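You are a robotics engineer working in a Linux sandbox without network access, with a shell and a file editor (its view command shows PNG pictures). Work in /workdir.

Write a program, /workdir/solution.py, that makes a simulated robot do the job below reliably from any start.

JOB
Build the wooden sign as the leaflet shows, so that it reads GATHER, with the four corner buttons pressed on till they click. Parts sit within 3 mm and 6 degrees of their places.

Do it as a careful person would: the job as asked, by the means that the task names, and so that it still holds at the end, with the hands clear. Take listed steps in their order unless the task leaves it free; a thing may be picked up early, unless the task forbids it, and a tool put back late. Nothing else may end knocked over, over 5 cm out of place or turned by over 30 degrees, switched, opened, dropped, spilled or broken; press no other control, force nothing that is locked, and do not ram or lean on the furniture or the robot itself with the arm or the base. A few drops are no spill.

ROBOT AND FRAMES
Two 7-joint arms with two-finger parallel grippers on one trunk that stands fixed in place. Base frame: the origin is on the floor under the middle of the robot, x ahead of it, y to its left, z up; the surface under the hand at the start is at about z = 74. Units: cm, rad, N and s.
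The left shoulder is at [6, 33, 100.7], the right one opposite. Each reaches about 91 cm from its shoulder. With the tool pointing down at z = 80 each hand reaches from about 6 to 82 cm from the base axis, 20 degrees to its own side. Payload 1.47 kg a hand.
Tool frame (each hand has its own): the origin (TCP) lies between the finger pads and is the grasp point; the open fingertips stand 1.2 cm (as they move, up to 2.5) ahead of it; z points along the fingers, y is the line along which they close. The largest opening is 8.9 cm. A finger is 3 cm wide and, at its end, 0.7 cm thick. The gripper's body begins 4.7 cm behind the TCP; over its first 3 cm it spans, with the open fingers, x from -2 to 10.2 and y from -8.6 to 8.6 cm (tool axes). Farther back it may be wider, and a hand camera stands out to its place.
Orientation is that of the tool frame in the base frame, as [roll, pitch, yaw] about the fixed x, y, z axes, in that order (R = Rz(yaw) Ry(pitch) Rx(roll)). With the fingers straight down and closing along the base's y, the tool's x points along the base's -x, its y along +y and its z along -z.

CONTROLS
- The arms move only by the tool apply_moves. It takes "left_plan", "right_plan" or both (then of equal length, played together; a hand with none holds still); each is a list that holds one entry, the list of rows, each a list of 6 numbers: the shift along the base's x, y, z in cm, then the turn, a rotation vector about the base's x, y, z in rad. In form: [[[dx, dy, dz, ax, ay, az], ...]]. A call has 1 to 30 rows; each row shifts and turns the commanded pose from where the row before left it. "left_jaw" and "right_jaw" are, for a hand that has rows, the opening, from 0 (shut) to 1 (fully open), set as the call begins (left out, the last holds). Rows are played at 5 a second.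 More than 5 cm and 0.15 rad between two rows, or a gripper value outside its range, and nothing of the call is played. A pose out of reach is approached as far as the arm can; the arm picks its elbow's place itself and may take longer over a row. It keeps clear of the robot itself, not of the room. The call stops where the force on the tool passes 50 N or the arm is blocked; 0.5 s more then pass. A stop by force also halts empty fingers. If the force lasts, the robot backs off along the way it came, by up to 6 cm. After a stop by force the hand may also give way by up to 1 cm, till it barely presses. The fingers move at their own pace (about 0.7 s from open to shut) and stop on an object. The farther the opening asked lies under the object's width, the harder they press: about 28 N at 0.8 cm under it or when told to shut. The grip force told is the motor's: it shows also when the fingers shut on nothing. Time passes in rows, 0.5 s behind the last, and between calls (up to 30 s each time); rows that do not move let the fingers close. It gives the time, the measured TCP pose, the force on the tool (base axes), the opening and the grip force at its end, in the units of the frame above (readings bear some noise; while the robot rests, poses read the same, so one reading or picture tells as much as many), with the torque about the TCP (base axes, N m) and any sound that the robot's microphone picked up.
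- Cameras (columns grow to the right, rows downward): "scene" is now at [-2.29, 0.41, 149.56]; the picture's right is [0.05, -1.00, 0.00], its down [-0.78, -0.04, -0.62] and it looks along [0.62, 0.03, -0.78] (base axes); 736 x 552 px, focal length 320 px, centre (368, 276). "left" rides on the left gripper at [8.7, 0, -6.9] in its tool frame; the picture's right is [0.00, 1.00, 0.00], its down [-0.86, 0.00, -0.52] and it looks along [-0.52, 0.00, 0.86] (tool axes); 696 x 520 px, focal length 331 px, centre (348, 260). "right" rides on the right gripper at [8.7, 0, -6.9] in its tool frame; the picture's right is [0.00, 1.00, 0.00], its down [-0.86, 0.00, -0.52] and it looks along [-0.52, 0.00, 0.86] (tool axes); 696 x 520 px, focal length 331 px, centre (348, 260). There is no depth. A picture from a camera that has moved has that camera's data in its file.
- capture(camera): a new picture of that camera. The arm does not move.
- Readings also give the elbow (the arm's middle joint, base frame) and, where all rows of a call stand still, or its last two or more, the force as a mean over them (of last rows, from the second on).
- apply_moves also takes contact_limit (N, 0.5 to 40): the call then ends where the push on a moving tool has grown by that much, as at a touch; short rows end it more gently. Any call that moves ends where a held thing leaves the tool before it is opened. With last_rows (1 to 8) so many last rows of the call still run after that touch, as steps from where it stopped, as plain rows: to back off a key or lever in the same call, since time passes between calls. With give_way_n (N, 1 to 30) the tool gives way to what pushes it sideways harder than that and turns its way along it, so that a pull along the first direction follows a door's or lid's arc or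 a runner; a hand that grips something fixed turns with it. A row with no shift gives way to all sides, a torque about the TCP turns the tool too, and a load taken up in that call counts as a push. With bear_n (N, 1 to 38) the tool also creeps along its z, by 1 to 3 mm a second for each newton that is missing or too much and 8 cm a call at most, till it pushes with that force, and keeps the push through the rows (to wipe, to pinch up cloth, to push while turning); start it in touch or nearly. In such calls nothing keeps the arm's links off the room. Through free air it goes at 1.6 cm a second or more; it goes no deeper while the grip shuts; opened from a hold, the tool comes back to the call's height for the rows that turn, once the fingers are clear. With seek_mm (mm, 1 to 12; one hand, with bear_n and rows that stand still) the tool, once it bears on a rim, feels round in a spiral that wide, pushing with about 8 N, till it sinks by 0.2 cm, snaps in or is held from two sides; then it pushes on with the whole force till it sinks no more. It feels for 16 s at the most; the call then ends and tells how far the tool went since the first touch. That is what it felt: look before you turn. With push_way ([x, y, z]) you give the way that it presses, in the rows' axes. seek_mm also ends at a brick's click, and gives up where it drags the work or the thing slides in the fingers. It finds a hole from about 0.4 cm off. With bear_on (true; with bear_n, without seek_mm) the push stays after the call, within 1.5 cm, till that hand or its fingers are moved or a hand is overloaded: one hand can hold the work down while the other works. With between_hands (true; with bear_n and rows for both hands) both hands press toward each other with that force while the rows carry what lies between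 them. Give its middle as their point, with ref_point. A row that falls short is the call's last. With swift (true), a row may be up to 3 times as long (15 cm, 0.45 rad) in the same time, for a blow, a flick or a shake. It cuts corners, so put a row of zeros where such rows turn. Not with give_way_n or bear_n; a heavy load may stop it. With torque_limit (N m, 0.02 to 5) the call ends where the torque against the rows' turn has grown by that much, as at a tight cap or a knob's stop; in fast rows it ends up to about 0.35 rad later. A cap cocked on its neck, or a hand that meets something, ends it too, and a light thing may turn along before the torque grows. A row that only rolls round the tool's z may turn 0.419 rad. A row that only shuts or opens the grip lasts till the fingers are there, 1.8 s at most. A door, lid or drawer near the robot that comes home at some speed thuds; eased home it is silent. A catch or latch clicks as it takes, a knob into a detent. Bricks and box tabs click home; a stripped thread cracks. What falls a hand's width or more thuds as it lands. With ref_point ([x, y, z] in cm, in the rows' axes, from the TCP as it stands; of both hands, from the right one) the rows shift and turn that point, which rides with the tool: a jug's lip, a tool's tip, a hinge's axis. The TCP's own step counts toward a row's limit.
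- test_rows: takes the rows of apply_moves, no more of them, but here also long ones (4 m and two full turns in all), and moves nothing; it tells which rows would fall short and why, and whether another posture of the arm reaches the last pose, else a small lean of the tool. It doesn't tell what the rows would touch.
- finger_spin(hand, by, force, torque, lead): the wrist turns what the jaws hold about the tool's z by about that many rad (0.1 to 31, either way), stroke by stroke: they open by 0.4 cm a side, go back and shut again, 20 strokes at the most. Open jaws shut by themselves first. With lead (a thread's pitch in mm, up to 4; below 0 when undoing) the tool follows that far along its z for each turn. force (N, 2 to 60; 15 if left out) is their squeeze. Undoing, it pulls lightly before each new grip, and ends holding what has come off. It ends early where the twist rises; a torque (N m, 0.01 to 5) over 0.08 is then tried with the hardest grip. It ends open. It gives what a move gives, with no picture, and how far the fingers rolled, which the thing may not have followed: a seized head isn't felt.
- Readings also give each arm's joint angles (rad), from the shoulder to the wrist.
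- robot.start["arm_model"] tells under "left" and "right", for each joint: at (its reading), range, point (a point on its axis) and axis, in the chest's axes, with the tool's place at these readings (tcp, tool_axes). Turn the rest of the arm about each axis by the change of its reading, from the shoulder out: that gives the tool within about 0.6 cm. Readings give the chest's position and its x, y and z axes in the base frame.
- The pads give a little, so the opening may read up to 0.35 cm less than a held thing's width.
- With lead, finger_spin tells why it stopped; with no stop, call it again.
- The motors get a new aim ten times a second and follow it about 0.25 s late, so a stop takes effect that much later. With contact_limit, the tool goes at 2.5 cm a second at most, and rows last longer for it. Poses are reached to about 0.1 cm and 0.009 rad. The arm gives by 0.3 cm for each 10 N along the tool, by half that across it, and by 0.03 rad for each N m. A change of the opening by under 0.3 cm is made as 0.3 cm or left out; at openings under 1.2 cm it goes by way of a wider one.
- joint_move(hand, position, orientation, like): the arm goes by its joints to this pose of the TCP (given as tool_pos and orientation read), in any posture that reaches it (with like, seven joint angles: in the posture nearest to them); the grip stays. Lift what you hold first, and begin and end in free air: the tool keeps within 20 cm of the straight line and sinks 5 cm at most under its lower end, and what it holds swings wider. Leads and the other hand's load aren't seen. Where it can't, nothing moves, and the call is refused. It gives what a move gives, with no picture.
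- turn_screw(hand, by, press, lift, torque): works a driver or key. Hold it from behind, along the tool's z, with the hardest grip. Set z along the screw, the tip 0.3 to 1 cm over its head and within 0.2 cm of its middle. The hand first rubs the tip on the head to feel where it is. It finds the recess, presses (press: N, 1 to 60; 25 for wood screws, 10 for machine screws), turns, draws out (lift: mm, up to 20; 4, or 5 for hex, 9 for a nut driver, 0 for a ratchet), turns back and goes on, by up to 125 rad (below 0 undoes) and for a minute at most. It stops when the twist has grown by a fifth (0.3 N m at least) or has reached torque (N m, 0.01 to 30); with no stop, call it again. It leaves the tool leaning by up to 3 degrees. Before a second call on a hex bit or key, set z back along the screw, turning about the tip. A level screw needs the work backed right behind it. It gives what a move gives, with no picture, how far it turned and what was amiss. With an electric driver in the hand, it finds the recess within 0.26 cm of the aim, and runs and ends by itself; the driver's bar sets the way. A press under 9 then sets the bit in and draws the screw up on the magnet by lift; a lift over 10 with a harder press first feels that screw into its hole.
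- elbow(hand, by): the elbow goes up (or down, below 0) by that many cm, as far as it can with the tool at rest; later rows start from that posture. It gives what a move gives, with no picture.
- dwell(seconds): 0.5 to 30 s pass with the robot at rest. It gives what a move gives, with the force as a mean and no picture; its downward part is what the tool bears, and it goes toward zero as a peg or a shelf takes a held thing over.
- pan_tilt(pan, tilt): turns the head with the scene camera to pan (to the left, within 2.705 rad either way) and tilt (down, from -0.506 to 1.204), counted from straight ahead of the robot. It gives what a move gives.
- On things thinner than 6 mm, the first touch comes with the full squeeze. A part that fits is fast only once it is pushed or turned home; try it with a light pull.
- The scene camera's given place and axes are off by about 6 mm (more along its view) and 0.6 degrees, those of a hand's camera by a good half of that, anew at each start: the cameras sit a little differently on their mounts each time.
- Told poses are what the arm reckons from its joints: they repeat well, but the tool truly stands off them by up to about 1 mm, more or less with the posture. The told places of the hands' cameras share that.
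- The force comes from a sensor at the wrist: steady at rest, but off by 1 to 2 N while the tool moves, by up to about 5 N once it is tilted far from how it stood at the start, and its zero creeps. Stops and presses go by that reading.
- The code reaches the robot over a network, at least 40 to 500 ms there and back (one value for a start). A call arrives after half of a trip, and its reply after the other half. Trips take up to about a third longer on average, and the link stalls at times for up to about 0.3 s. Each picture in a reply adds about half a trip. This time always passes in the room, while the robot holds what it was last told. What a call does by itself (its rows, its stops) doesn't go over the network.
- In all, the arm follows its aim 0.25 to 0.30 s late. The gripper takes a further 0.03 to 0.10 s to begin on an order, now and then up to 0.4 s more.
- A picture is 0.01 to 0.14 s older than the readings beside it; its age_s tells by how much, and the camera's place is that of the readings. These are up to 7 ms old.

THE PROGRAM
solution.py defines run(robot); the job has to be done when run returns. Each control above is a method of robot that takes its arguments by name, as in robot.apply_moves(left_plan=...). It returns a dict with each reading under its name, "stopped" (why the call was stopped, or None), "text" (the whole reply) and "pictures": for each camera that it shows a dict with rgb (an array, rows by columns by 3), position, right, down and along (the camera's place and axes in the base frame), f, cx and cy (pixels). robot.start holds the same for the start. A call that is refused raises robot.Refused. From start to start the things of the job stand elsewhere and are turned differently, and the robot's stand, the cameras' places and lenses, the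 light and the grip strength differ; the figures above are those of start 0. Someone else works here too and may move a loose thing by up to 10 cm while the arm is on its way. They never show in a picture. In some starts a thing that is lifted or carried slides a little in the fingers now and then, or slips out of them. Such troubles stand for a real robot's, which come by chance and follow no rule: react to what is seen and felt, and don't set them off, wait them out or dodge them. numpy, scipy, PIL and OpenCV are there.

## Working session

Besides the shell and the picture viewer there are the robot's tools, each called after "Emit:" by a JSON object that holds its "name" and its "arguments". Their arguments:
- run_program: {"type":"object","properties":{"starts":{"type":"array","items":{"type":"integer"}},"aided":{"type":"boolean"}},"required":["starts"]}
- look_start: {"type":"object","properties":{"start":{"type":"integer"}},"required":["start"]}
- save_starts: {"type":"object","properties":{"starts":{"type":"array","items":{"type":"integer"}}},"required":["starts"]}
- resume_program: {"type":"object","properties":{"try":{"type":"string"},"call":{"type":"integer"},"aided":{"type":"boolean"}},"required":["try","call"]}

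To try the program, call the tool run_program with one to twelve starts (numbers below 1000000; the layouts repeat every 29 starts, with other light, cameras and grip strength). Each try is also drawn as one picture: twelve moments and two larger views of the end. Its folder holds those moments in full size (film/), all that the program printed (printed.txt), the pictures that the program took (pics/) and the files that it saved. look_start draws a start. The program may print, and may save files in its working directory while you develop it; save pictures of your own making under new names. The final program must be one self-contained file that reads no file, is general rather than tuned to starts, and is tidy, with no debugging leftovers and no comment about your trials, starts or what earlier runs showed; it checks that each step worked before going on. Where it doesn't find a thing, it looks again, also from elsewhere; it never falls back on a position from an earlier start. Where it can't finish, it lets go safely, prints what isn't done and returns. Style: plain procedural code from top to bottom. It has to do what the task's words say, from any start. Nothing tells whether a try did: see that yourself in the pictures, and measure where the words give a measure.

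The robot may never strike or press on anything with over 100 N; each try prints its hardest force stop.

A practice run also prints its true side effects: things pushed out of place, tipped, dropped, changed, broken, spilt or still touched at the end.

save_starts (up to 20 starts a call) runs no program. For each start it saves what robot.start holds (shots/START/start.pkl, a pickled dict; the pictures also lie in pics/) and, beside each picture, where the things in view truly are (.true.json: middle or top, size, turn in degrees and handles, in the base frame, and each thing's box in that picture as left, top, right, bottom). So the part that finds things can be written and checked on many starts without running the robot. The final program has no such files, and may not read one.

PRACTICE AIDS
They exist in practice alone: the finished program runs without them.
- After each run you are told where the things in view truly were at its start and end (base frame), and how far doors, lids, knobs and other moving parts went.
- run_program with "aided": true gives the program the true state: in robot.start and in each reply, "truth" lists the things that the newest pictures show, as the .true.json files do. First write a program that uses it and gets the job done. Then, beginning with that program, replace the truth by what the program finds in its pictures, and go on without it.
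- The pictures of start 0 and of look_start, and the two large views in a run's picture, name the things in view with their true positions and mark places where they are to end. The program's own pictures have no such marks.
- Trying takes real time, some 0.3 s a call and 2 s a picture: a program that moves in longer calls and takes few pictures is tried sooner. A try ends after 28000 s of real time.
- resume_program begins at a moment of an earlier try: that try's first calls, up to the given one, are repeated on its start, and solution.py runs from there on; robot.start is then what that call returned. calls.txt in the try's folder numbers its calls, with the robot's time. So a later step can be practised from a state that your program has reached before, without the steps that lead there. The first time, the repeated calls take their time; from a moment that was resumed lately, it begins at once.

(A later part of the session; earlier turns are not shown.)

```bash
cd /workdir; cat src/3_see.py src/4_find.py
```

```text
# ---------------------------------------------------------------- pictures and edge fits

def make_view(hand, picture, opening):
    """A picture, as a node for the tool's pose with the images that the searches need."""
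    told = np.eye(4)
    told[:3] = np.c_[picture['right'], picture['down'], picture['along'], picture['position']]
    told = frame(told[:3, 3], turn_of(told))
    image = cv2.GaussianBlur(picture['rgb'].astype(np.float32), (0, 0), 0.7)
    gx, gy = cv2.Scharr(image, -1, 1, 0) / 32, cv2.Scharr(image, -1, 0, 1) / 32
    level = cv2.GaussianBlur(image.mean(2), (0, 0), 2) + 30
    slopes = np.dstack([(gx * gx).sum(2), (gx * gy).sum(2), (gy * gy).sum(2), level])
    xx, xy, yy, _ = cv2.split(cv2.GaussianBlur(slopes, (0, 0), 1.2))
    grain = np.dstack([xx - yy, 2 * xy]) / (xx + yy + (0.04 * level) ** 2)[..., None]
    red, green, blue = cv2.split(np.log(image + 4))
    tint = np.dstack([red - green, blue - green, np.maximum(np.maximum(red, green), blue)])
    return node(told @ inv(MOUNT), ARM, hand=hand, focal=picture['f'], opening=opening,
                centre=np.array([picture['cx'], picture['cy']], float), slopes=slopes, grain=grain, tint=tint)


def camera(view):
    return pose(view) @ pose(now['mounts'][view['hand']])


def project(view, points):
    seen = apply(inv(camera(view)), points)
    return seen[..., :2] / np.maximum(seen[..., 2:], 1e-3) * view['focal'] + view['centre']


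def sample(image, pixels):
    """The image's values at these places, zero outside it."""
    places = pixels.reshape(-1, 2).clip(-9, 9999).astype(np.float32) - 0.5
    padded = np.pad(places, ((0, 1024 - len(places) % 1024), (0, 0))).reshape(-1, 1024, 2)
    values = cv2.remap(image, padded, None, cv2.INTER_LINEAR)
    return values.reshape(padded.size // 2, -1)[:len(places)].reshape(pixels.shape[:-1] + image.shape[2:])


def hand_boxes(opening):
    """Fingers, knuckles and body of a gripper in its tool frame."""
    tip, half = fingertip(opening), opening / 2
    boxes = [box(3.8, 6.5, -14, -4.7)]
    for s in (-1, 1):
        boxes += [box(1.55, 0.4, tip - 1.2, tip, 0, s * (half + 0.4)),
                  box(1.6, 0.7, tip - 4.5, tip - 1, 0, s * (half + 0.7)),
                  box(1.9, 1.4, -4.7, tip - 3.6, 0, s * (half + 1.4)),
                  box(1.2, 2.8, -4.7, tip - 5.2, 0, s * (half + 2.8))]
    return np.array(boxes)


def fingertip(opening):
    """How far the fingertips stand ahead of the TCP."""
    return np.sqrt(5.5 ** 2 - (opening / 2 - 0.87) ** 2) - 3


def hidden(eye, points, solids):
    """Which points lie behind one of the solids, each a pose with its boxes."""
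    behind = np.zeros(len(points), bool)
    for T, boxes in solids:
        local = apply(inv(T), points)
        ray = apply(inv(T), eye) - local + 1e-9
        for low, high in boxes:
            one, two = (low + 0.03 - local) / ray, (high - 0.03 - local) / ray
            enter, leave = np.minimum(one, two).max(1), np.maximum(one, two).min(1)
            behind |= (leave > np.maximum(enter, 0.004)) & (enter < 1)
    return behind


def solids_but(part, view):
    """What may hide this part: the parts that stand near it or high, and the grippers."""
    solids = [(pose(view), hand_boxes(view['opening']))]
    for other in parts:
        if other is part or other['state'] == 'lost':
            continue
        if other['state'] == 'held' and other['parent'] is not view:
            solids.append((pose(other['parent']), hand_boxes(other['parent']['opening'])))
        if other['state'] != 'loose' or part['state'] != 'loose' or other['kind'] == 'backer':
            solids.append((pose(other), SHAPES[other['kind']]['boxes'][:5]))
    if part['state'] == 'held' and part['parent'] is not view:
        solids.append((pose(part['parent']), hand_boxes(part['parent']['opening'])))
    return solids


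def showing(view, part, T):
    """The edge samples that this view would show of the part at pose T, with their pixels and normals."""
    form, eye = SHAPES[part['kind']], camera(view)[:3, 3]
    edges = form['edges']
    ray = apply(inv(T), eye) - edges[:, :3]
    ray /= norm(ray, axis=1)[:, None]
    one, two = (edges[:, 6:9] * ray).sum(1) > 0, (edges[:, 9:12] * ray).sum(1) > 0
    edges = edges[((one ^ two) | one & two & (edges[:, 12] > 0)) & (abs((edges[:, 3:6] * ray).sum(1)) < 0.97)]
    pixels = project(view, apply(T, edges[:, :3]))
    edges = edges[(abs(pixels - view['centre']) < view['centre'] - 6).all(1)]
    if len(edges):
        edges = edges[~hidden(eye, apply(T, edges[:, :3]), solids_but(part, view) + [(T, form['boxes'])])]
    points = apply(T, edges[:, :3])
    pixels = project(view, points)
    along = project(view, points + 0.01 * edges[:, 3:6] @ T[:3, :3].T) - pixels
    return points, pixels, np.c_[-along[:, 1], along[:, 0]] / norm(along, axis=1)[:, None]


def measure(view, part, reach):
    """For each edge sample: its point, how many pixels off the picture's edge lies, how clear
    that edge is, and how the sample's pixel goes along the normal as its point moves."""
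    points, pixels, normals = showing(view, part, pose(part))
    steps = np.arange(-reach - 1, reach + 1.01, 0.5)
    xx, xy, yy, level = np.moveaxis(sample(view['slopes'], pixels[:, None] + steps[:, None] * normals[:, None]), 2, 0)
    a, b = normals[:, :1], normals[:, 1:]
    across = np.maximum(xx * a * a + 2 * xy * a * b + yy * b * b, 0)
    slope = np.sqrt(across)
    clear = np.clip((slope / (level + 1e-6) - 0.015) / 0.05, 0, 1) * (across > 0.7 * (xx + yy))
    peak = np.zeros(slope.shape)
    peak[:, 2:-2] = (slope[:, 2:-2] >= slope[:, 1:-3]) & (slope[:, 2:-2] > slope[:, 3:-1])
    merit = peak * clear * slope / (slope + 0.05 * level + 1e-6) * np.exp(-0.5 * (steps / reach) ** 2)
    each, best = np.arange(len(points)), merit.argmax(1).clip(2, len(steps) - 3)
    before, top, after = slope[each, best - 2], slope[each, best], slope[each, best + 2]
    off = steps[best] + np.clip((after - before) / np.maximum(4 * top - 2 * before - 2 * after, 1e-6), -0.5, 0.5)
    C = camera(view)
    seen = apply(inv(C), points)
    rate = np.c_[normals, -(normals * seen[:, :2]).sum(1) / seen[:, 2]] * view['focal'] / seen[:, 2:]
    return points, off, (peak * clear)[each, best], rate @ C[:3, :3].T


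def leverage(T, points, rates):
    """How the samples' pixels go as they are twisted in frame T."""
    local = rates @ T[:3, :3]
    return np.c_[local, np.cross(apply(inv(T), points), local)]


def fit(views, things, free, reaches=(4, 2.5, 1.5, 1.5)):
    """Shifts the free nodes till the things' edges lie on those in the views."""
    column = {id(n): 6 * i for i, n in enumerate(free)}
    stiffness = np.concatenate([n['slack'] for n in free]) ** -2.0
    for reach in reaches:
        batches = []
        for view in views:
            for part in things:
                points, off, weight, rates = measure(view, part, reach)
                links, link = [(view, -1, pose(view)), (now['mounts'][view['hand']], -1, camera(view))], part
                while link is not None:
                    links.append((link, 1, pose(link)))
                    link = link['parent']
                levers = {}
                for link, sign, T in links:
                    if id(link) in column:
                        levers[column[id(link)]] = levers.get(column[id(link)], 0) + sign * leverage(T, points, rates)
                if levers and len(points):
                    index = np.concatenate([np.arange(c, c + 6) for c in levers])
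                    batches.append((index, np.hstack(list(levers.values())), off, weight))
        shifts = np.concatenate([n['shift'] for n in free])
        step = np.zeros(len(shifts))
        for _ in range(5):
            normal, pull = np.diag(stiffness), -stiffness * shifts
            for index, J, off, weight in batches:
                weighted = J.T * (weight / (1 + ((off - J @ step[index]) / (0.35 * reach)) ** 2))
                normal[np.ix_(index, index)] += weighted @ J
                pull[index] += weighted @ off
            step = np.linalg.solve(normal, pull)
        for n, change in zip(free, step.reshape(-1, 6)):
            n['shift'] = n['shift'] + change


def members(part):
    """The part with all that is fitted on it."""
    return [part] + [other for other in parts if other['state'] == 'placed' and other['parent'] is part]


def agreement(views, part, lengthwise=True):
    """The share of the part's edges that the views bear out, for the worse of its x and y, or its y alone."""
    found, total = np.zeros(2), np.full(2, 2.0)
    for view in views:
        for member in members(part):
            blur = 2 if member['kind'] == 'button' else 1
            points, off, weight, rates = measure(view, member, 1 + blur)
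            share = (rates @ pose(part)[:3, :2] / norm(rates, axis=1)[:, None]) ** 2
            found += ((weight > 0.1) & (abs(off) < blur)) @ share
            total += share.sum(0)
    return (found / total)[0 if lengthwise else 1:].min()


def best_pose(views, part, bases, shifts):
    """Of the poses `base @ twist(shift)`, the one whose edges run most like the views' grain."""
    moves = np.array([twist(shift) for shift in shifts])
    scores = np.zeros((len(bases), len(moves)))
    for score, T in zip(scores, bases):
        count = 20
        for view in views:
            points, _, normals = showing(view, part, T)
            thin = 1 + len(points) // 400
            local, (a, b) = apply(inv(T), points[::thin]), normals[::thin].T
            moved = apply(T, local @ moves[:, :3, :3].transpose(0, 2, 1) + moves[:, None, :3, 3])
            score += (sample(view['grain'], project(view, moved)) * np.c_[a * a - b * b, 2 * a * b]).sum((1, 2))
            count += len(local)
        score /= count
    base, move = np.unravel_index(scores.argmax(), scores.shape)
    return bases[base] @ moves[move]


def lattice(*axes):
    return np.stack(np.meshgrid(*axes, indexing='ij'), -1).reshape(-1, len(axes))


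# ---------------------------------------------------------------- finding things on the table

CELL = 0.4
CORNER = np.array([24.0, -88.0])
CELLS = CORNER + CELL * lattice(np.arange(210), np.arange(440)).reshape(210, 440, 2)
TINT_WEIGHTS = np.array([1, 1, 0.35])


def on_table(x, y, angle=0):
    return pose(now['table']) @ flat(x, y, 0, angle)


def spot_of(T):
    """x, y and angle on the table."""
    local = inv(pose(now['table'])) @ T
    return np.array([local[0, 3], local[1, 3], angle_of(local)])


def lay(part, T):
    """Notes the part as lying flat on the table."""
    rehang(part, now['table'], flat(*spot_of(T)[:2], 0, spot_of(T)[2]), LYING)
    part['state'] = 'loose'


def from_above(view, height):
    """The view's tints over the table's cells at this height, and which cells it shows."""
    points = apply(pose(now['table']), np.dstack([CELLS, np.full(CELLS.shape[:2], height)]))
    pixels = project(view, points)
    shown = (abs(pixels - view['centre']) < view['centre'] - 3).all(2)
    gripper = hand_boxes(view['opening']) + np.array([[-0.35], [0.35]])
    shown[shown] = ~hidden(camera(view)[:3, 3], points[shown], [(pose(view), gripper)])
    return sample(view['tint'], pixels), shown


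def mosaic(views, height, likeness):
    """The mean over the views of `likeness` of each cell's tint."""
    total, count = np.zeros(CELLS.shape[:2], np.float32), 1e-3
    for view in views:
        tints, shown = from_above(view, height)
        total += shown * likeness((tints - now['table tint'][view['hand']]) * TINT_WEIGHTS)
        count = count + shown
    return (total / count).astype(np.float32)


def like_part(tints, kind):
    wanted = TINTS[kind] * TINT_WEIGHTS
    size = norm(tints, axis=2) + 1e-6
    apart = np.arccos(np.clip(tints @ wanted / size / norm(wanted), -1, 1))
    return np.exp(-(apart / 0.5) ** 2 - (np.log(size / norm(wanted)) / 0.8) ** 2)


def like_table(tints):
    return norm(tints * (1, 0.8, 0.25), axis=2) < 0.11


def paint(grid, outline, corner=CORNER):
    cv2.fillConvexPoly(grid, cv2.convexHull(np.int32((outline[:, 1::-1] - corner[::-1]) / CELL * 16)), 1, shift=4)


def footprint(kind, spot):
    outline = SHAPES[kind]['outline']
    return apply(flat(*spot[:2], 0, spot[2]), np.c_[outline, 0 * outline[:, 0]])[:, :2]


def distance_to(cells):
    return cv2.distanceTransform(np.uint8(cells == 0), cv2.DIST_L2, 5) * CELL


def covered(but=()):
    """The cells under the parts that lie on the table."""
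    grid = np.zeros(CELLS.shape[:2], np.uint8)
    for part in parts:
        if part['state'] == 'loose' and not any(part is other for other in but):
            paint(grid, footprint(part['kind'], spot_of(pose(part))))
    return grid


def map_table(views):
    """Learns the table's tint, its extent, and where on it something other than a part stands."""
    middle = (abs(CELLS - (65, 0)) < (20, 42)).all(2)
    now['table tint'] = {}
    for hand in HANDS:
        seen = [from_above(view, 0) for view in views if view['hand'] == hand]
        now['table tint'][hand] = np.median(np.vstack([tints[shown & middle] for tints, shown in seen]), 0)
    bare = cv2.morphologyEx(np.uint8(mosaic(views, 0, like_table) > 0.5), cv2.MORPH_OPEN, np.ones((3, 3)))
    _, labels, stats, _ = cv2.connectedComponentsWithStats(bare)
    bare = np.isin(labels, 1 + np.flatnonzero(stats[1:, cv2.CC_STAT_AREA] > 1000))
    now['top'] = np.zeros(bare.shape, np.uint8)
    paint(now['top'], CELLS[bare])
    now['bare'], now['wall'] = bare, CELLS[bare][:, 1].max()


def colour_matches(views, part):
    """Poses at which the colours fit the part, the best first."""
    kind = part['kind']
    evidence = mosaic(views, SHAPES[kind]['height'] - 0.2, lambda tints: like_part(tints, kind))
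    evidence *= (distance_to(covered([part])) > 0.5) & (distance_to(now['top']) < 2)
    radius = int(norm(SHAPES[kind]['half']) / CELL) + 5
    angles = np.arange(0, np.pi, 0.5 / norm(SHAPES[kind]['half']))
    scores = []
    for angle in angles:
        inside = np.zeros((2 * radius + 1, 2 * radius + 1), np.uint8)
        paint(inside, footprint(kind, (0, 0, angle)), np.full(2, -radius * CELL))
        around = abs(distance_to(inside) - 0.9) < 0.45
        scores.append(cv2.filter2D(evidence, -1, inside / inside.sum() - 0.8 * around / around.sum()))
    score, turn, matches = np.max(scores, 0), np.argmax(scores, 0), []
    while score.max() > 0.12 and len(matches) < 6:
        cell = np.unravel_index(score.argmax(), score.shape)
        matches.append(on_table(*CELLS[cell], angles[turn[cell]]))
        score[norm(CELLS - CELLS[cell], axis=2) < 1.8] = 0
    return matches


def nearest_views(views, part, count=3):
    """The views that show the part best."""
    def worth(view):
        return len(showing(view, part, pose(part))[0]) / norm(camera(view)[:3, 3] - pose(part)[:3, 3])
    return sorted(views, key=worth, reverse=True)[:count]


def home_in(views, part, any_way_round):
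    """Fits a part that lies within a centimetre of where it is noted; tells how well it agrees."""
    kind, T = part['kind'], pose(part)
    size, near = norm(SHAPES[kind]['half']), np.arange(-0.8, 0.81, 0.16)
    turns = np.arange(-3, 4) * 0.17 / size if kind != 'button' else [0]
    ways = [0]
    if any_way_round and kind in OUTLINES:
        ways = np.linspace(0, 2 * np.pi, 16, endpoint=False)
    elif any_way_round and kind in ('white slat', 'teal slat'):
        ways = [0, np.pi]
    lay(part, best_pose(views, part, [T @ flat(0, 0, 0, way) for way in ways], lattice(near, near, [0], [0], [0], turns)))
    fit(views, [part], [part], (3, 2, 1.5))
    if len(ways) > 1:
        tried = []
        for T in (pose(part), pose(part) @ flat(0, 0, 0, np.pi)):
            lay(part, T)
            fit(views, [part], [part], (2, 1.5))
            tried.append((closeness(views, part), pose(part)))
        lay(part, max(tried, key=lambda entry: entry[0])[1])
    lay(part, pose(part))
    return agreement(views, part)


def closeness(views, part):
    """How snugly the edges lie on the views' edges, to tell one way round from the other."""
    measured = [measure(view, part, 2) for view in views]
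    return np.concatenate([[0]] + [weight * np.exp(-(off / 0.6) ** 2) for _, off, weight, _ in measured]).mean()


def search(views, part):
    """Looks for the part anywhere on the table in these views."""
    for T in colour_matches(views, part):
        lay(part, T)
        if home_in(nearest_views(views, part), part, True) > 0.45:
            return True
    part['state'] = 'lost'
    return False


def by_size():
    return sorted(parts, key=lambda part: -SHAPES[part['kind']]['half'].prod())


def calibrate(views):
    """Finds how the cameras sit on the hands and how high the table is, from the large parts."""
    large = []
    for part in by_size():
        if SHAPES[part['kind']]['half'][0] > 7:
            for T in colour_matches(views, part)[:1]:
                lay(part, T)
                large.append(part)
    rig = [now['table'], *now['mounts'].values()]
    fit(views, large, large + rig, (12, 9, 6, 4))
    for part in large:
        home_in(nearest_views(views, part), part, True)
    fit(views, large, large + rig + views, (4, 3, 2, 1.5))
    for part in large:
        if agreement(nearest_views(views, part), part) < 0.45:
            part['state'] = 'lost'
```

```bash
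cd /workdir; cat src/5_move.py src/6_plan.py
```

```text
# ---------------------------------------------------------------- moving the arms

STILL = [0.0] * 6
WIDEST = 8.9
STEP, TURN_STEP = 0.1, np.radians(0.5)    # the finest steps that the arms make


def reading(hand, name):
    return now['reading'][f'{hand}_{name}']


def tool(hand):
    return frame(reading(hand, 'tool_pos'), Rotation.from_euler('xyz', reading(hand, 'orientation')).as_rotvec())


def raised(T, height):
    return flat(0, 0, height) @ T


def shoulder(hand):
    return np.array([6, 33 * SIDE[hand], 100.7])


def bearing(hand, T):
    return np.arctan2(*(T[:3, 3] - shoulder(hand))[1::-1])


def strain(hand, T):
    """How awkward a tool pose is for the arm: 0 is easy, infinite is out of reach or too near the
    wall on the left. The elbow swings outward as the hand rolls inward."""
    wrist = T[:3, 3] - 24.7 * T[:3, 2]
    x, y, z = (wrist - shoulder(hand)) @ T[:3, :3]
    stretch, roll = np.hypot(np.hypot(x, y) - 7.6, z), np.arctan2(y, x)
    if not 18 < stretch < 63.6 or abs(roll) > 2.6 or SIDE[hand] * T[1, 3] < -22:
        return np.inf
    gripper = T[1, 3] + max(8 * abs(T[1, 1]), 10.5 * T[1, 0] + 2 * abs(T[1, 1]))
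    elbow = 32.3 + 0.4 * wrist[1] + 11 * np.clip(-roll, 0, 1.2) if hand == 'left' else -np.inf
    past_wall = max(gripper, wrist[1] + 7, elbow) - now['wall']
    if past_wall > 1:
        return np.inf
    return max(0, stretch - 61.5) * 0.5 + max(0, abs(roll) - 2.1) * 2 + max(0, past_wall + 2) * 0.3


def rows_to(hand, goal, pace):
    """Rows along a straight line, turning the way round that the wrist allows."""
    start = tool(hand)
    first, last = angle_of(start) + np.pi, angle_of(goal) + np.pi
    joint = SIDE[hand] * reading(hand, 'joint angles')[6]
    roll = wrap(first - bearing(hand, start))
    if abs(roll) > 2.5:
        roll = joint + wrap(roll - joint)
    swing = bearing(hand, goal) + wrap(last - bearing(hand, goal)) - bearing(hand, start) - roll
    upright = flat(0, 0, 0, -first) @ start
    lean, shift = turn_of(flat(0, 0, 0, -last) @ goal @ inv(upright)), goal[:3, 3] - start[:3, 3]
    count = int(max(norm(shift), 33 * np.hypot(swing, norm(lean))) / pace) + 1
    turns = [flat(0, 0, 0, first + swing * s) @ frame(turn=lean * s) @ upright for s in np.linspace(0, 1, count + 1)]
    return [np.r_[shift / count, turn_of(b @ inv(a))] for a, b in zip(turns, turns[1:])]


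def play(hand, rows, opening=None, **options):
    """Plays the rows and lets the arm settle; tells whether nothing stopped it."""
    rows = [[float(value) for value in row] for row in rows] + [STILL] * 2
    if opening is not None:
        options[hand + '_jaw'] = float(min(opening / WIDEST, 1))
    for first in range(0, len(rows), 30):
        now['reading'] = now['robot'].apply_moves(**{hand + '_plan': [rows[first:first + 30]]}, **options)
        now['clicks'] += bool(re.search('heard.*(snap|click)', now['reading']['text']))
        if now['reading']['stopped']:
            return False
    return True


def travel(hand, goal, opening=None, pace=4.4, **options):
    """Tells whether the tool got there."""
    play(hand, rows_to(hand, goal, pace), opening, **options)
    return norm((tool(hand) - goal)[:3, 3]) < 0.5 and norm(turn_of(tool(hand) @ inv(goal))) < 0.03


def rise(hand, height, pace=1.5, **options):
    """Goes straight up, or down, by a whole number of steps."""
    count = int(abs(height) / pace) + 1
    return play(hand, [(0, 0, round(height / STEP) * STEP / count, 0, 0, 0)] * count, **options)


def set_jaw(hand, opening):
    now['reading'] = now['robot'].apply_moves(**{hand + '_plan': [[STILL]], hand + '_jaw': float(min(opening / WIDEST, 1))})
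    play(hand, [])


def rest(hand):
    """Takes an empty hand up and out of the way, with the elbow high again."""
    place = pointing((36, 44 * SIDE[hand], 102), 0.3 * SIDE[hand], 0.2)
    clear = pose(now['table'])[2, 3] + 12 - tool(hand)[2, 3]
    if clear > 0:
        rise(hand, clear, 3)
    travel(hand, place, WIDEST)
    try:
        now['reading'] = now['robot'].joint_move(
            hand=hand, position=place[:3, 3].tolist(), like=[0, -0.7, 0, 2.5, 0, 1.1, 0],
            orientation=Rotation.from_matrix(place[:3, :3]).as_euler('xyz').tolist())
    except now['robot'].Refused:
        pass


def look(hand):
    view = make_view(hand, now['robot'].capture(camera=hand)['pictures'][hand], reading(hand, 'grip_width'))
    for part in parts:
        if part['state'] == 'held' and part['parent']['hand'] == hand:
            part['parent'] = view
    return view


def look_from(hand, x, y, height, heading, tilt):
    """Takes a picture with the camera at this place over the table; y and heading are to the hand's own side."""
    T = pointing((0, 0, 0), heading * SIDE[hand], tilt)
    T[:3, 3] = on_table(x, y * SIDE[hand])[:3, 3] + height * UP - (T @ MOUNT)[:3, 3]
    inward = next((d for d in range(25) if strain(hand, flat(0, -d * SIDE[hand]) @ T) < 0.7), 0)
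    travel(hand, flat(0, -inward * SIDE[hand]) @ T, WIDEST)
    return look(hand)


def tour(stations):
    """Pictures of the table from these stations, taken by one hand after the other."""
    views = []
    for hand in HANDS:
        views += [look_from(hand, *station) for station in stations]
        rest(hand)
    return views


OVERVIEW = [(52, 47, 36, 0.2, 0.4), (74, 42, 33, 0, 0.54), (70, 12, 34, -0.3, 0.54), (50, 14, 30, -0.3, 0.3)]
ALL_ROUND = [(55, 20, 24, 1.3, 0), (60, 12, 22, 0.9, 0.6), (58, 4, 24, -2, 0.1), (56, 22, 22, -1.8, 0.7)]
CLOSER = [(50, 50, 22, 0.8, 0.1), (70, 50, 22, 0.5, 0.5), (80, 30, 24, 0, 0.7), (72, 8, 22, -0.4, 0.6),
          (58, 28, 20, -1.2, 0.3), (48, 8, 22, -1.2, 0.1)]


def take_stock(views):
    """Brings the noted places of the loose parts up to date, looking closer for any that are missing."""
    for part in by_size():
        if part['state'] == 'loose' and home_in(nearest_views(views, part), part, False) < 0.45:
            part['state'] = 'lost'
    for again in (False, True):
        if again and any(part['state'] == 'lost' for part in parts):
            views = views + tour(CLOSER)
        for part in by_size():
            if part['state'] == 'lost':
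                search(views, part)


def survey():
    now['mounts'] = {hand: node(MOUNT, (0.5, 0.5, 0.5, 0.01, 0.01, 0.01)) for hand in HANDS}
    views = tour(OVERVIEW + ALL_ROUND)
    map_table(views)
    calibrate(views)
    take_stock(views)
    fixed = np.uint8(~now['bare'] & (distance_to(covered()) > 2.5))
    now['off limits'] = cv2.morphologyEx(fixed, cv2.MORPH_OPEN, np.ones((4, 4))) | (now['top'] == 0)


# ---------------------------------------------------------------- planning grips and places

CARRY = 6.2    # height of a carried part's underside over the table


def make_slots():
    """The leaflet's steps: a kind of part, its place on the backer, and the heights over that
    place at which it meets a pin or a neighbour's edge on its way down."""
    slots = [('white slat', flat(0, 0, 0.85), [0.9]),
             ('teal slat', flat(0, 5, 0.85, np.pi), [3.55, 1]), ('teal slat', flat(0, -5, 0.85), [3.55, 1])]
    slots += [('long rail', flat(0, y, 1.85), [2.55]) for y in (6.5, -6.5)]
    slots += [('short rail', flat(x, 0, 1.85, np.pi / 2), [1.75, 0.8]) for x in (-15, 15)]
    slots += [('button', flat(x, y, 3.45), [0.95]) for x, y in POSTS]
    slots += [(letter, flat(4.6 * i - 11.5, 0, 1.85), [0.72]) for i, letter in enumerate('GATHER')]
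    return [dict(kind=kind, place=place, ledges=ledges) for kind, place, ledges in slots]


def is_long(kind):
    return SHAPES[kind]['half'][0] > 10


def ways_round(kind):
    """The turns of a part that leave it fitting its place."""
    if kind == 'button':
        return np.linspace(0, 2 * np.pi, 16, endpoint=False)
    return [0, np.pi] if 'rail' in kind else [0]


def grip_pose(kind, offset, heading, tilt):
    """The tool in the part's frame, with the fingertips just clear of the part's underside."""
    tip = fingertip(2 * SHAPES[kind]['half'][1])
    ahead = 1.5 * (np.cos(tilt) - 1 + min(tilt / 0.8, 1)) - tip * np.sin(tilt)
    height = (0.4 if 'slat' in kind else 0.5) + 1.5 * np.sin(tilt) + tip * np.cos(tilt)
    return flat(offset, 0, 0, heading) @ pointing((ahead, 0, height), 0, tilt)


def hand_points(opening):
    """Points all over the gripper and its camera."""
    clouds = []
    for low, high in [*hand_boxes(opening), box(3.3, 2.2, -11, -5.5, 7.2)]:
        counts = np.clip((high - np.array(low)) / 0.25 + 1, 2, (10, 4, 3)).astype(int)
        clouds.append(lattice(*[np.linspace(*ends) for ends in zip(low, high, counts)]))
    return np.vstack(clouds)


def gap(points, but):
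    """The least room between these points, coming straight down, and the parts other than `but`."""
    least = 9.0
    points = points[points[:, 2] < pose(now['table'])[2, 3] + 6]
    for part in parts:
        if part is not but and part['state'] in ('loose', 'placed') and len(points):
            local, boxes = apply(inv(pose(part)), points)[:, None], SHAPES[part['kind']]['boxes']
            beside = np.maximum(boxes[:, 0] - local, local - boxes[:, 1])[..., :2].max(2)
            least = min(least, np.maximum(beside, 3 * (local[..., 2] - boxes[:, 1, 2])).min())
    return least


def at_cells(grid, places):
    index = np.rint((places[..., :2] - CORNER) / CELL).astype(int).clip(0, np.array(grid.shape) - 1)
    return grid[index[..., 0], index[..., 1]]


def body_points(kind, step=1.2):
    half = SHAPES[kind]['half'] * (0.8 if kind == 'button' else 1)
    return lattice(*[np.linspace(-h, h, int(2 * h / step) + 2) for h in half], [0])


def overhang(points):
    """How far these points reach over things that stand on the table or beyond its back and sides."""
    beyond = points[points[:, 0] > 48]
    return at_cells(distance_to(now['off limits'] == 0), beyond).max(initial=0)


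def grips(part, hands):
    """The ways in which these hands can take the part as it lies, the best first. A grip is
    askew if the closing fingers have to swing the part round; such a one only serves to fetch it."""
    kind, T, found = part['kind'], pose(part), []
    half = SHAPES[kind]['half']
    offsets = np.arange(-10, 10.1, 1.0) if is_long(kind) else (-4, -2, 0, 2, 4) if 'rail' in kind else (0,)
    tilts = (0, 0.3) if is_long(kind) else (0, 0.25, 0.5, 0.7, 0.9)
    skews = (0,) if is_long(kind) else ways_round(kind) if kind == 'button' else np.arange(-4, 5) * 0.26
    for offset, heading, tilt, skew in lattice(offsets, (0,) if kind == 'button' else (0, np.pi), tilts, skews):
        held = T @ flat(offset, 0, 0, skew) @ flat(-offset, 0)
        hold = grip_pose(kind, offset, heading, tilt)
        askew, width = bool(skew) and kind != 'button', 2 * half[1]
        if askew and kind in OUTLINES:
            width = 2 * half @ (abs(np.sin(skew)), np.cos(skew))
        elif askew:
            width = width / np.cos(skew) + 2.3 * abs(np.tan(skew))
        cost = 2 * tilt + abs(offset) * (0.1 if is_long(kind) else 0.15) + askew * (2 + abs(skew))
        for hand in hands:
            effort = max(strain(hand, held @ hold), strain(hand, raised(held @ hold, CARRY)))
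            if effort < np.inf:
                found.append(dict(part=part, hand=hand, held=inv(T) @ held, hold=hold, askew=askew,
                                  width=width, cost=cost + effort))
    return sorted(found, key=lambda grip: grip['cost'])


def crowding(grip):
    """The cost of the neighbours being close to the fingers; sets how wide these open."""
    if 'crowding' not in grip:
        part = grip['part']
        held = pose(part) @ grip['held']
        points = apply(held @ grip['hold'], hand_points(min(grip['width'] + 0.6, WIDEST)))
        room = gap(points, part)
        grip['opening'] = min(grip['width'] + 0.6 + np.clip(room, 0, 0.6), WIDEST)
        grip['crowding'] = 5 * max(0, 0.5 - room) + 20 * max(0, 0.05 - room) + 0.3 * overhang(points)
        if grip['askew']:
            swung = apply(held, body_points(part['kind']))
            grip['crowding'] += 3 * max(0, 0.4 - gap(swung, part)) + 3 * overhang(swung)
    return grip['crowding']


def letting_go(grip, seat):
    """How far over its seat the part must be let go for the opening fingers to clear the sign."""
    points = apply(seat @ grip['hold'], hand_points(grip['width'] + 0.7))
    return next((drop for drop in (0, 0.3, 0.7, 1.0, 1.4) if gap(points + drop * UP, grip['part']) > 0.12), np.inf)


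def plan_fitting(slot):
    """The best grip, with `seat` and `drop`, that takes a loose part straight to the slot."""
    backer, options = parts[0], []
    for part in parts:
        if part['kind'] == slot['kind'] and part['state'] == 'loose':
            for grip in grips(part, HANDS):
                for way in ways_round(slot['kind']):
                    place = slot['place'] @ flat(0, 0, 0, way)
                    effort = strain(grip['hand'], pose(backer) @ place @ grip['hold'])
                    if effort < np.inf and not grip['askew']:
                        options.append((grip['cost'] + effort + 0.3 * np.random.rand() * part['failures'], grip, place))
    best, least = None, 12
    for cost, grip, place in sorted(options, key=lambda option: option[0]):
        if cost < least and cost + crowding(grip) < least:
            drop = letting_go(grip, pose(backer) @ place)
            if cost + crowding(grip) + 2 * drop < least:
                best, least = dict(grip, place=place, drop=drop), cost + crowding(grip) + 2 * drop
    return best


def free_spots(part, hands, keep_clear):
    """Places on the table with room for the part and the fingers, in easy reach of one of the hands."""
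    kind = part['kind']
    room = distance_to(covered([part]) | now['off limits'] | keep_clear)
    spots = lattice(np.arange(38, 76, 1.0), np.arange(-70, 78, 1.0), np.arange(0, np.pi, np.pi / 24))
    far = np.min([norm(spots[:, :2] - shoulder(hand)[:2], axis=1) for hand in hands], 0)
    spots, far = (values[(far < 69) & (at_cells(room, spots) > 1.5)] for values in (spots, far))
    fingers = lattice((-1.5, 0, 1.5), np.array([-1, 1]) * (SHAPES[kind]['half'][1] + 0.9), [0])
    least = np.full(len(spots), 2.5)
    for x, y, _ in np.vstack([body_points(kind), fingers]):
        cos, sin = np.cos(spots[:, 2]), np.sin(spots[:, 2])
        least = np.minimum(least, at_cells(room, spots[:, :2] + np.c_[x * cos - y * sin, x * sin + y * cos]))
    costs = 2 * (2.5 - least) + 0.03 * norm(spots[:, :2] - pose(part)[:2, 3], axis=1) + 0.1 * np.maximum(far - 62, 0)
    return spots[least > 1], costs[least > 1]


def plan_parking(part, hands, keep_clear):
    """The best grip, with `spot`, that takes the part to where one of these hands can take it up again."""
    spots, costs = free_spots(part, hands, keep_clear)
    order = np.argsort(costs + 0.3 * np.random.rand(len(costs)))[:3000:10]
    best, least = None, 30
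    for grip in grips(part, HANDS):
        if len(order) == 0 or grip['cost'] + costs[order[0]] > least:
            break
        for i in order:
            cost = grip['cost'] + crowding(grip) + costs[i]
            if cost >= least:
                break
            for way in (0, np.pi):
                spot = on_table(*spots[i, :2], spots[i, 2] + way)
                effort = strain(grip['hand'], spot @ grip['hold']) + 0.1 * abs(wrap(angle_of(spot) - angle_of(pose(part))))
                if cost + effort < least:
                    best, least = dict(grip, spot=spot), cost + effort
    return best


def nearer_hand(T):
    return 'left' if T[1, 3] > 0 else 'right'


def swept(start, end):
    """The cells over which the backer slides from one spot to another."""
    grid = np.zeros(CELLS.shape[:2], np.uint8)
    for s in np.linspace(0, 1, 12):
        paint(grid, footprint('backer', start + s * (end - start)))
    return grid


def in_the_way(site):
    start = spot_of(pose(parts[0]))
    path, end = distance_to(swept(start, site)), distance_to(swept(site, site))
    beside = distance_to(swept(start, start))
    blocking = []
    for part in parts[1:]:
        if part['state'] == 'loose':
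            points = apply(pose(part), body_points(part['kind']))
            margin = min(1.0, at_cells(beside, points).min() - 0.3)
            if at_cells(path, points).min() <= max(margin, 0) or at_cells(end, points).min() < 1.8:
                blocking.append(part)
    return blocking


def choose_site(slots):
    """A spot for the backer at which the hands reach every slot, with little to clear away first."""
    start, options = spot_of(pose(parts[0])), []
    edge_room = distance_to(now['off limits'])
    unused = [part for part in parts if part['state'] == 'loose']
    hands = []
    for slot in slots:
        mine = sorted((part for part in unused if part['kind'] == slot['kind']), key=lambda part: -pose(part)[1, 3])
        hands.append(HANDS if slot['kind'] == 'long rail' or not mine else [nearer_hand(pose(mine[0]))])
    for site in lattice(np.arange(46, 68, 1.0), np.arange(-14, 19, 2.0), np.radians([-100, -90, -80])):
        T = on_table(*site)
        if at_cells(edge_room, apply(T, body_points('backer', 4))).min() < 1.5:
            continue
        far = np.array([{hand: norm((T @ slot['place'])[:2, 3] - shoulder(hand)[:2]) for hand in HANDS} for slot in slots])
        if max(min(each.values()) for each in far) < 69:
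            excess = [min(each[hand] for hand in mine) - 68.5 for each, mine in zip(far, hands)]
            cost = np.clip(np.array(excess) / 5, 0, 1).sum() + 0.01 * norm(site[:2] - start[:2]) + abs(site[2] + np.pi / 2)
            options.append((cost, site))
    best, least = None, np.inf
    for cost, site in sorted(options, key=lambda option: option[0]):
        if cost >= least:
            break
        cost += sum(1.5 if 'slat' in part['kind'] else 1 if is_long(part['kind']) else 0.6 for part in in_the_way(site))
        if cost < least:
            best, least = site, cost
    return best
```

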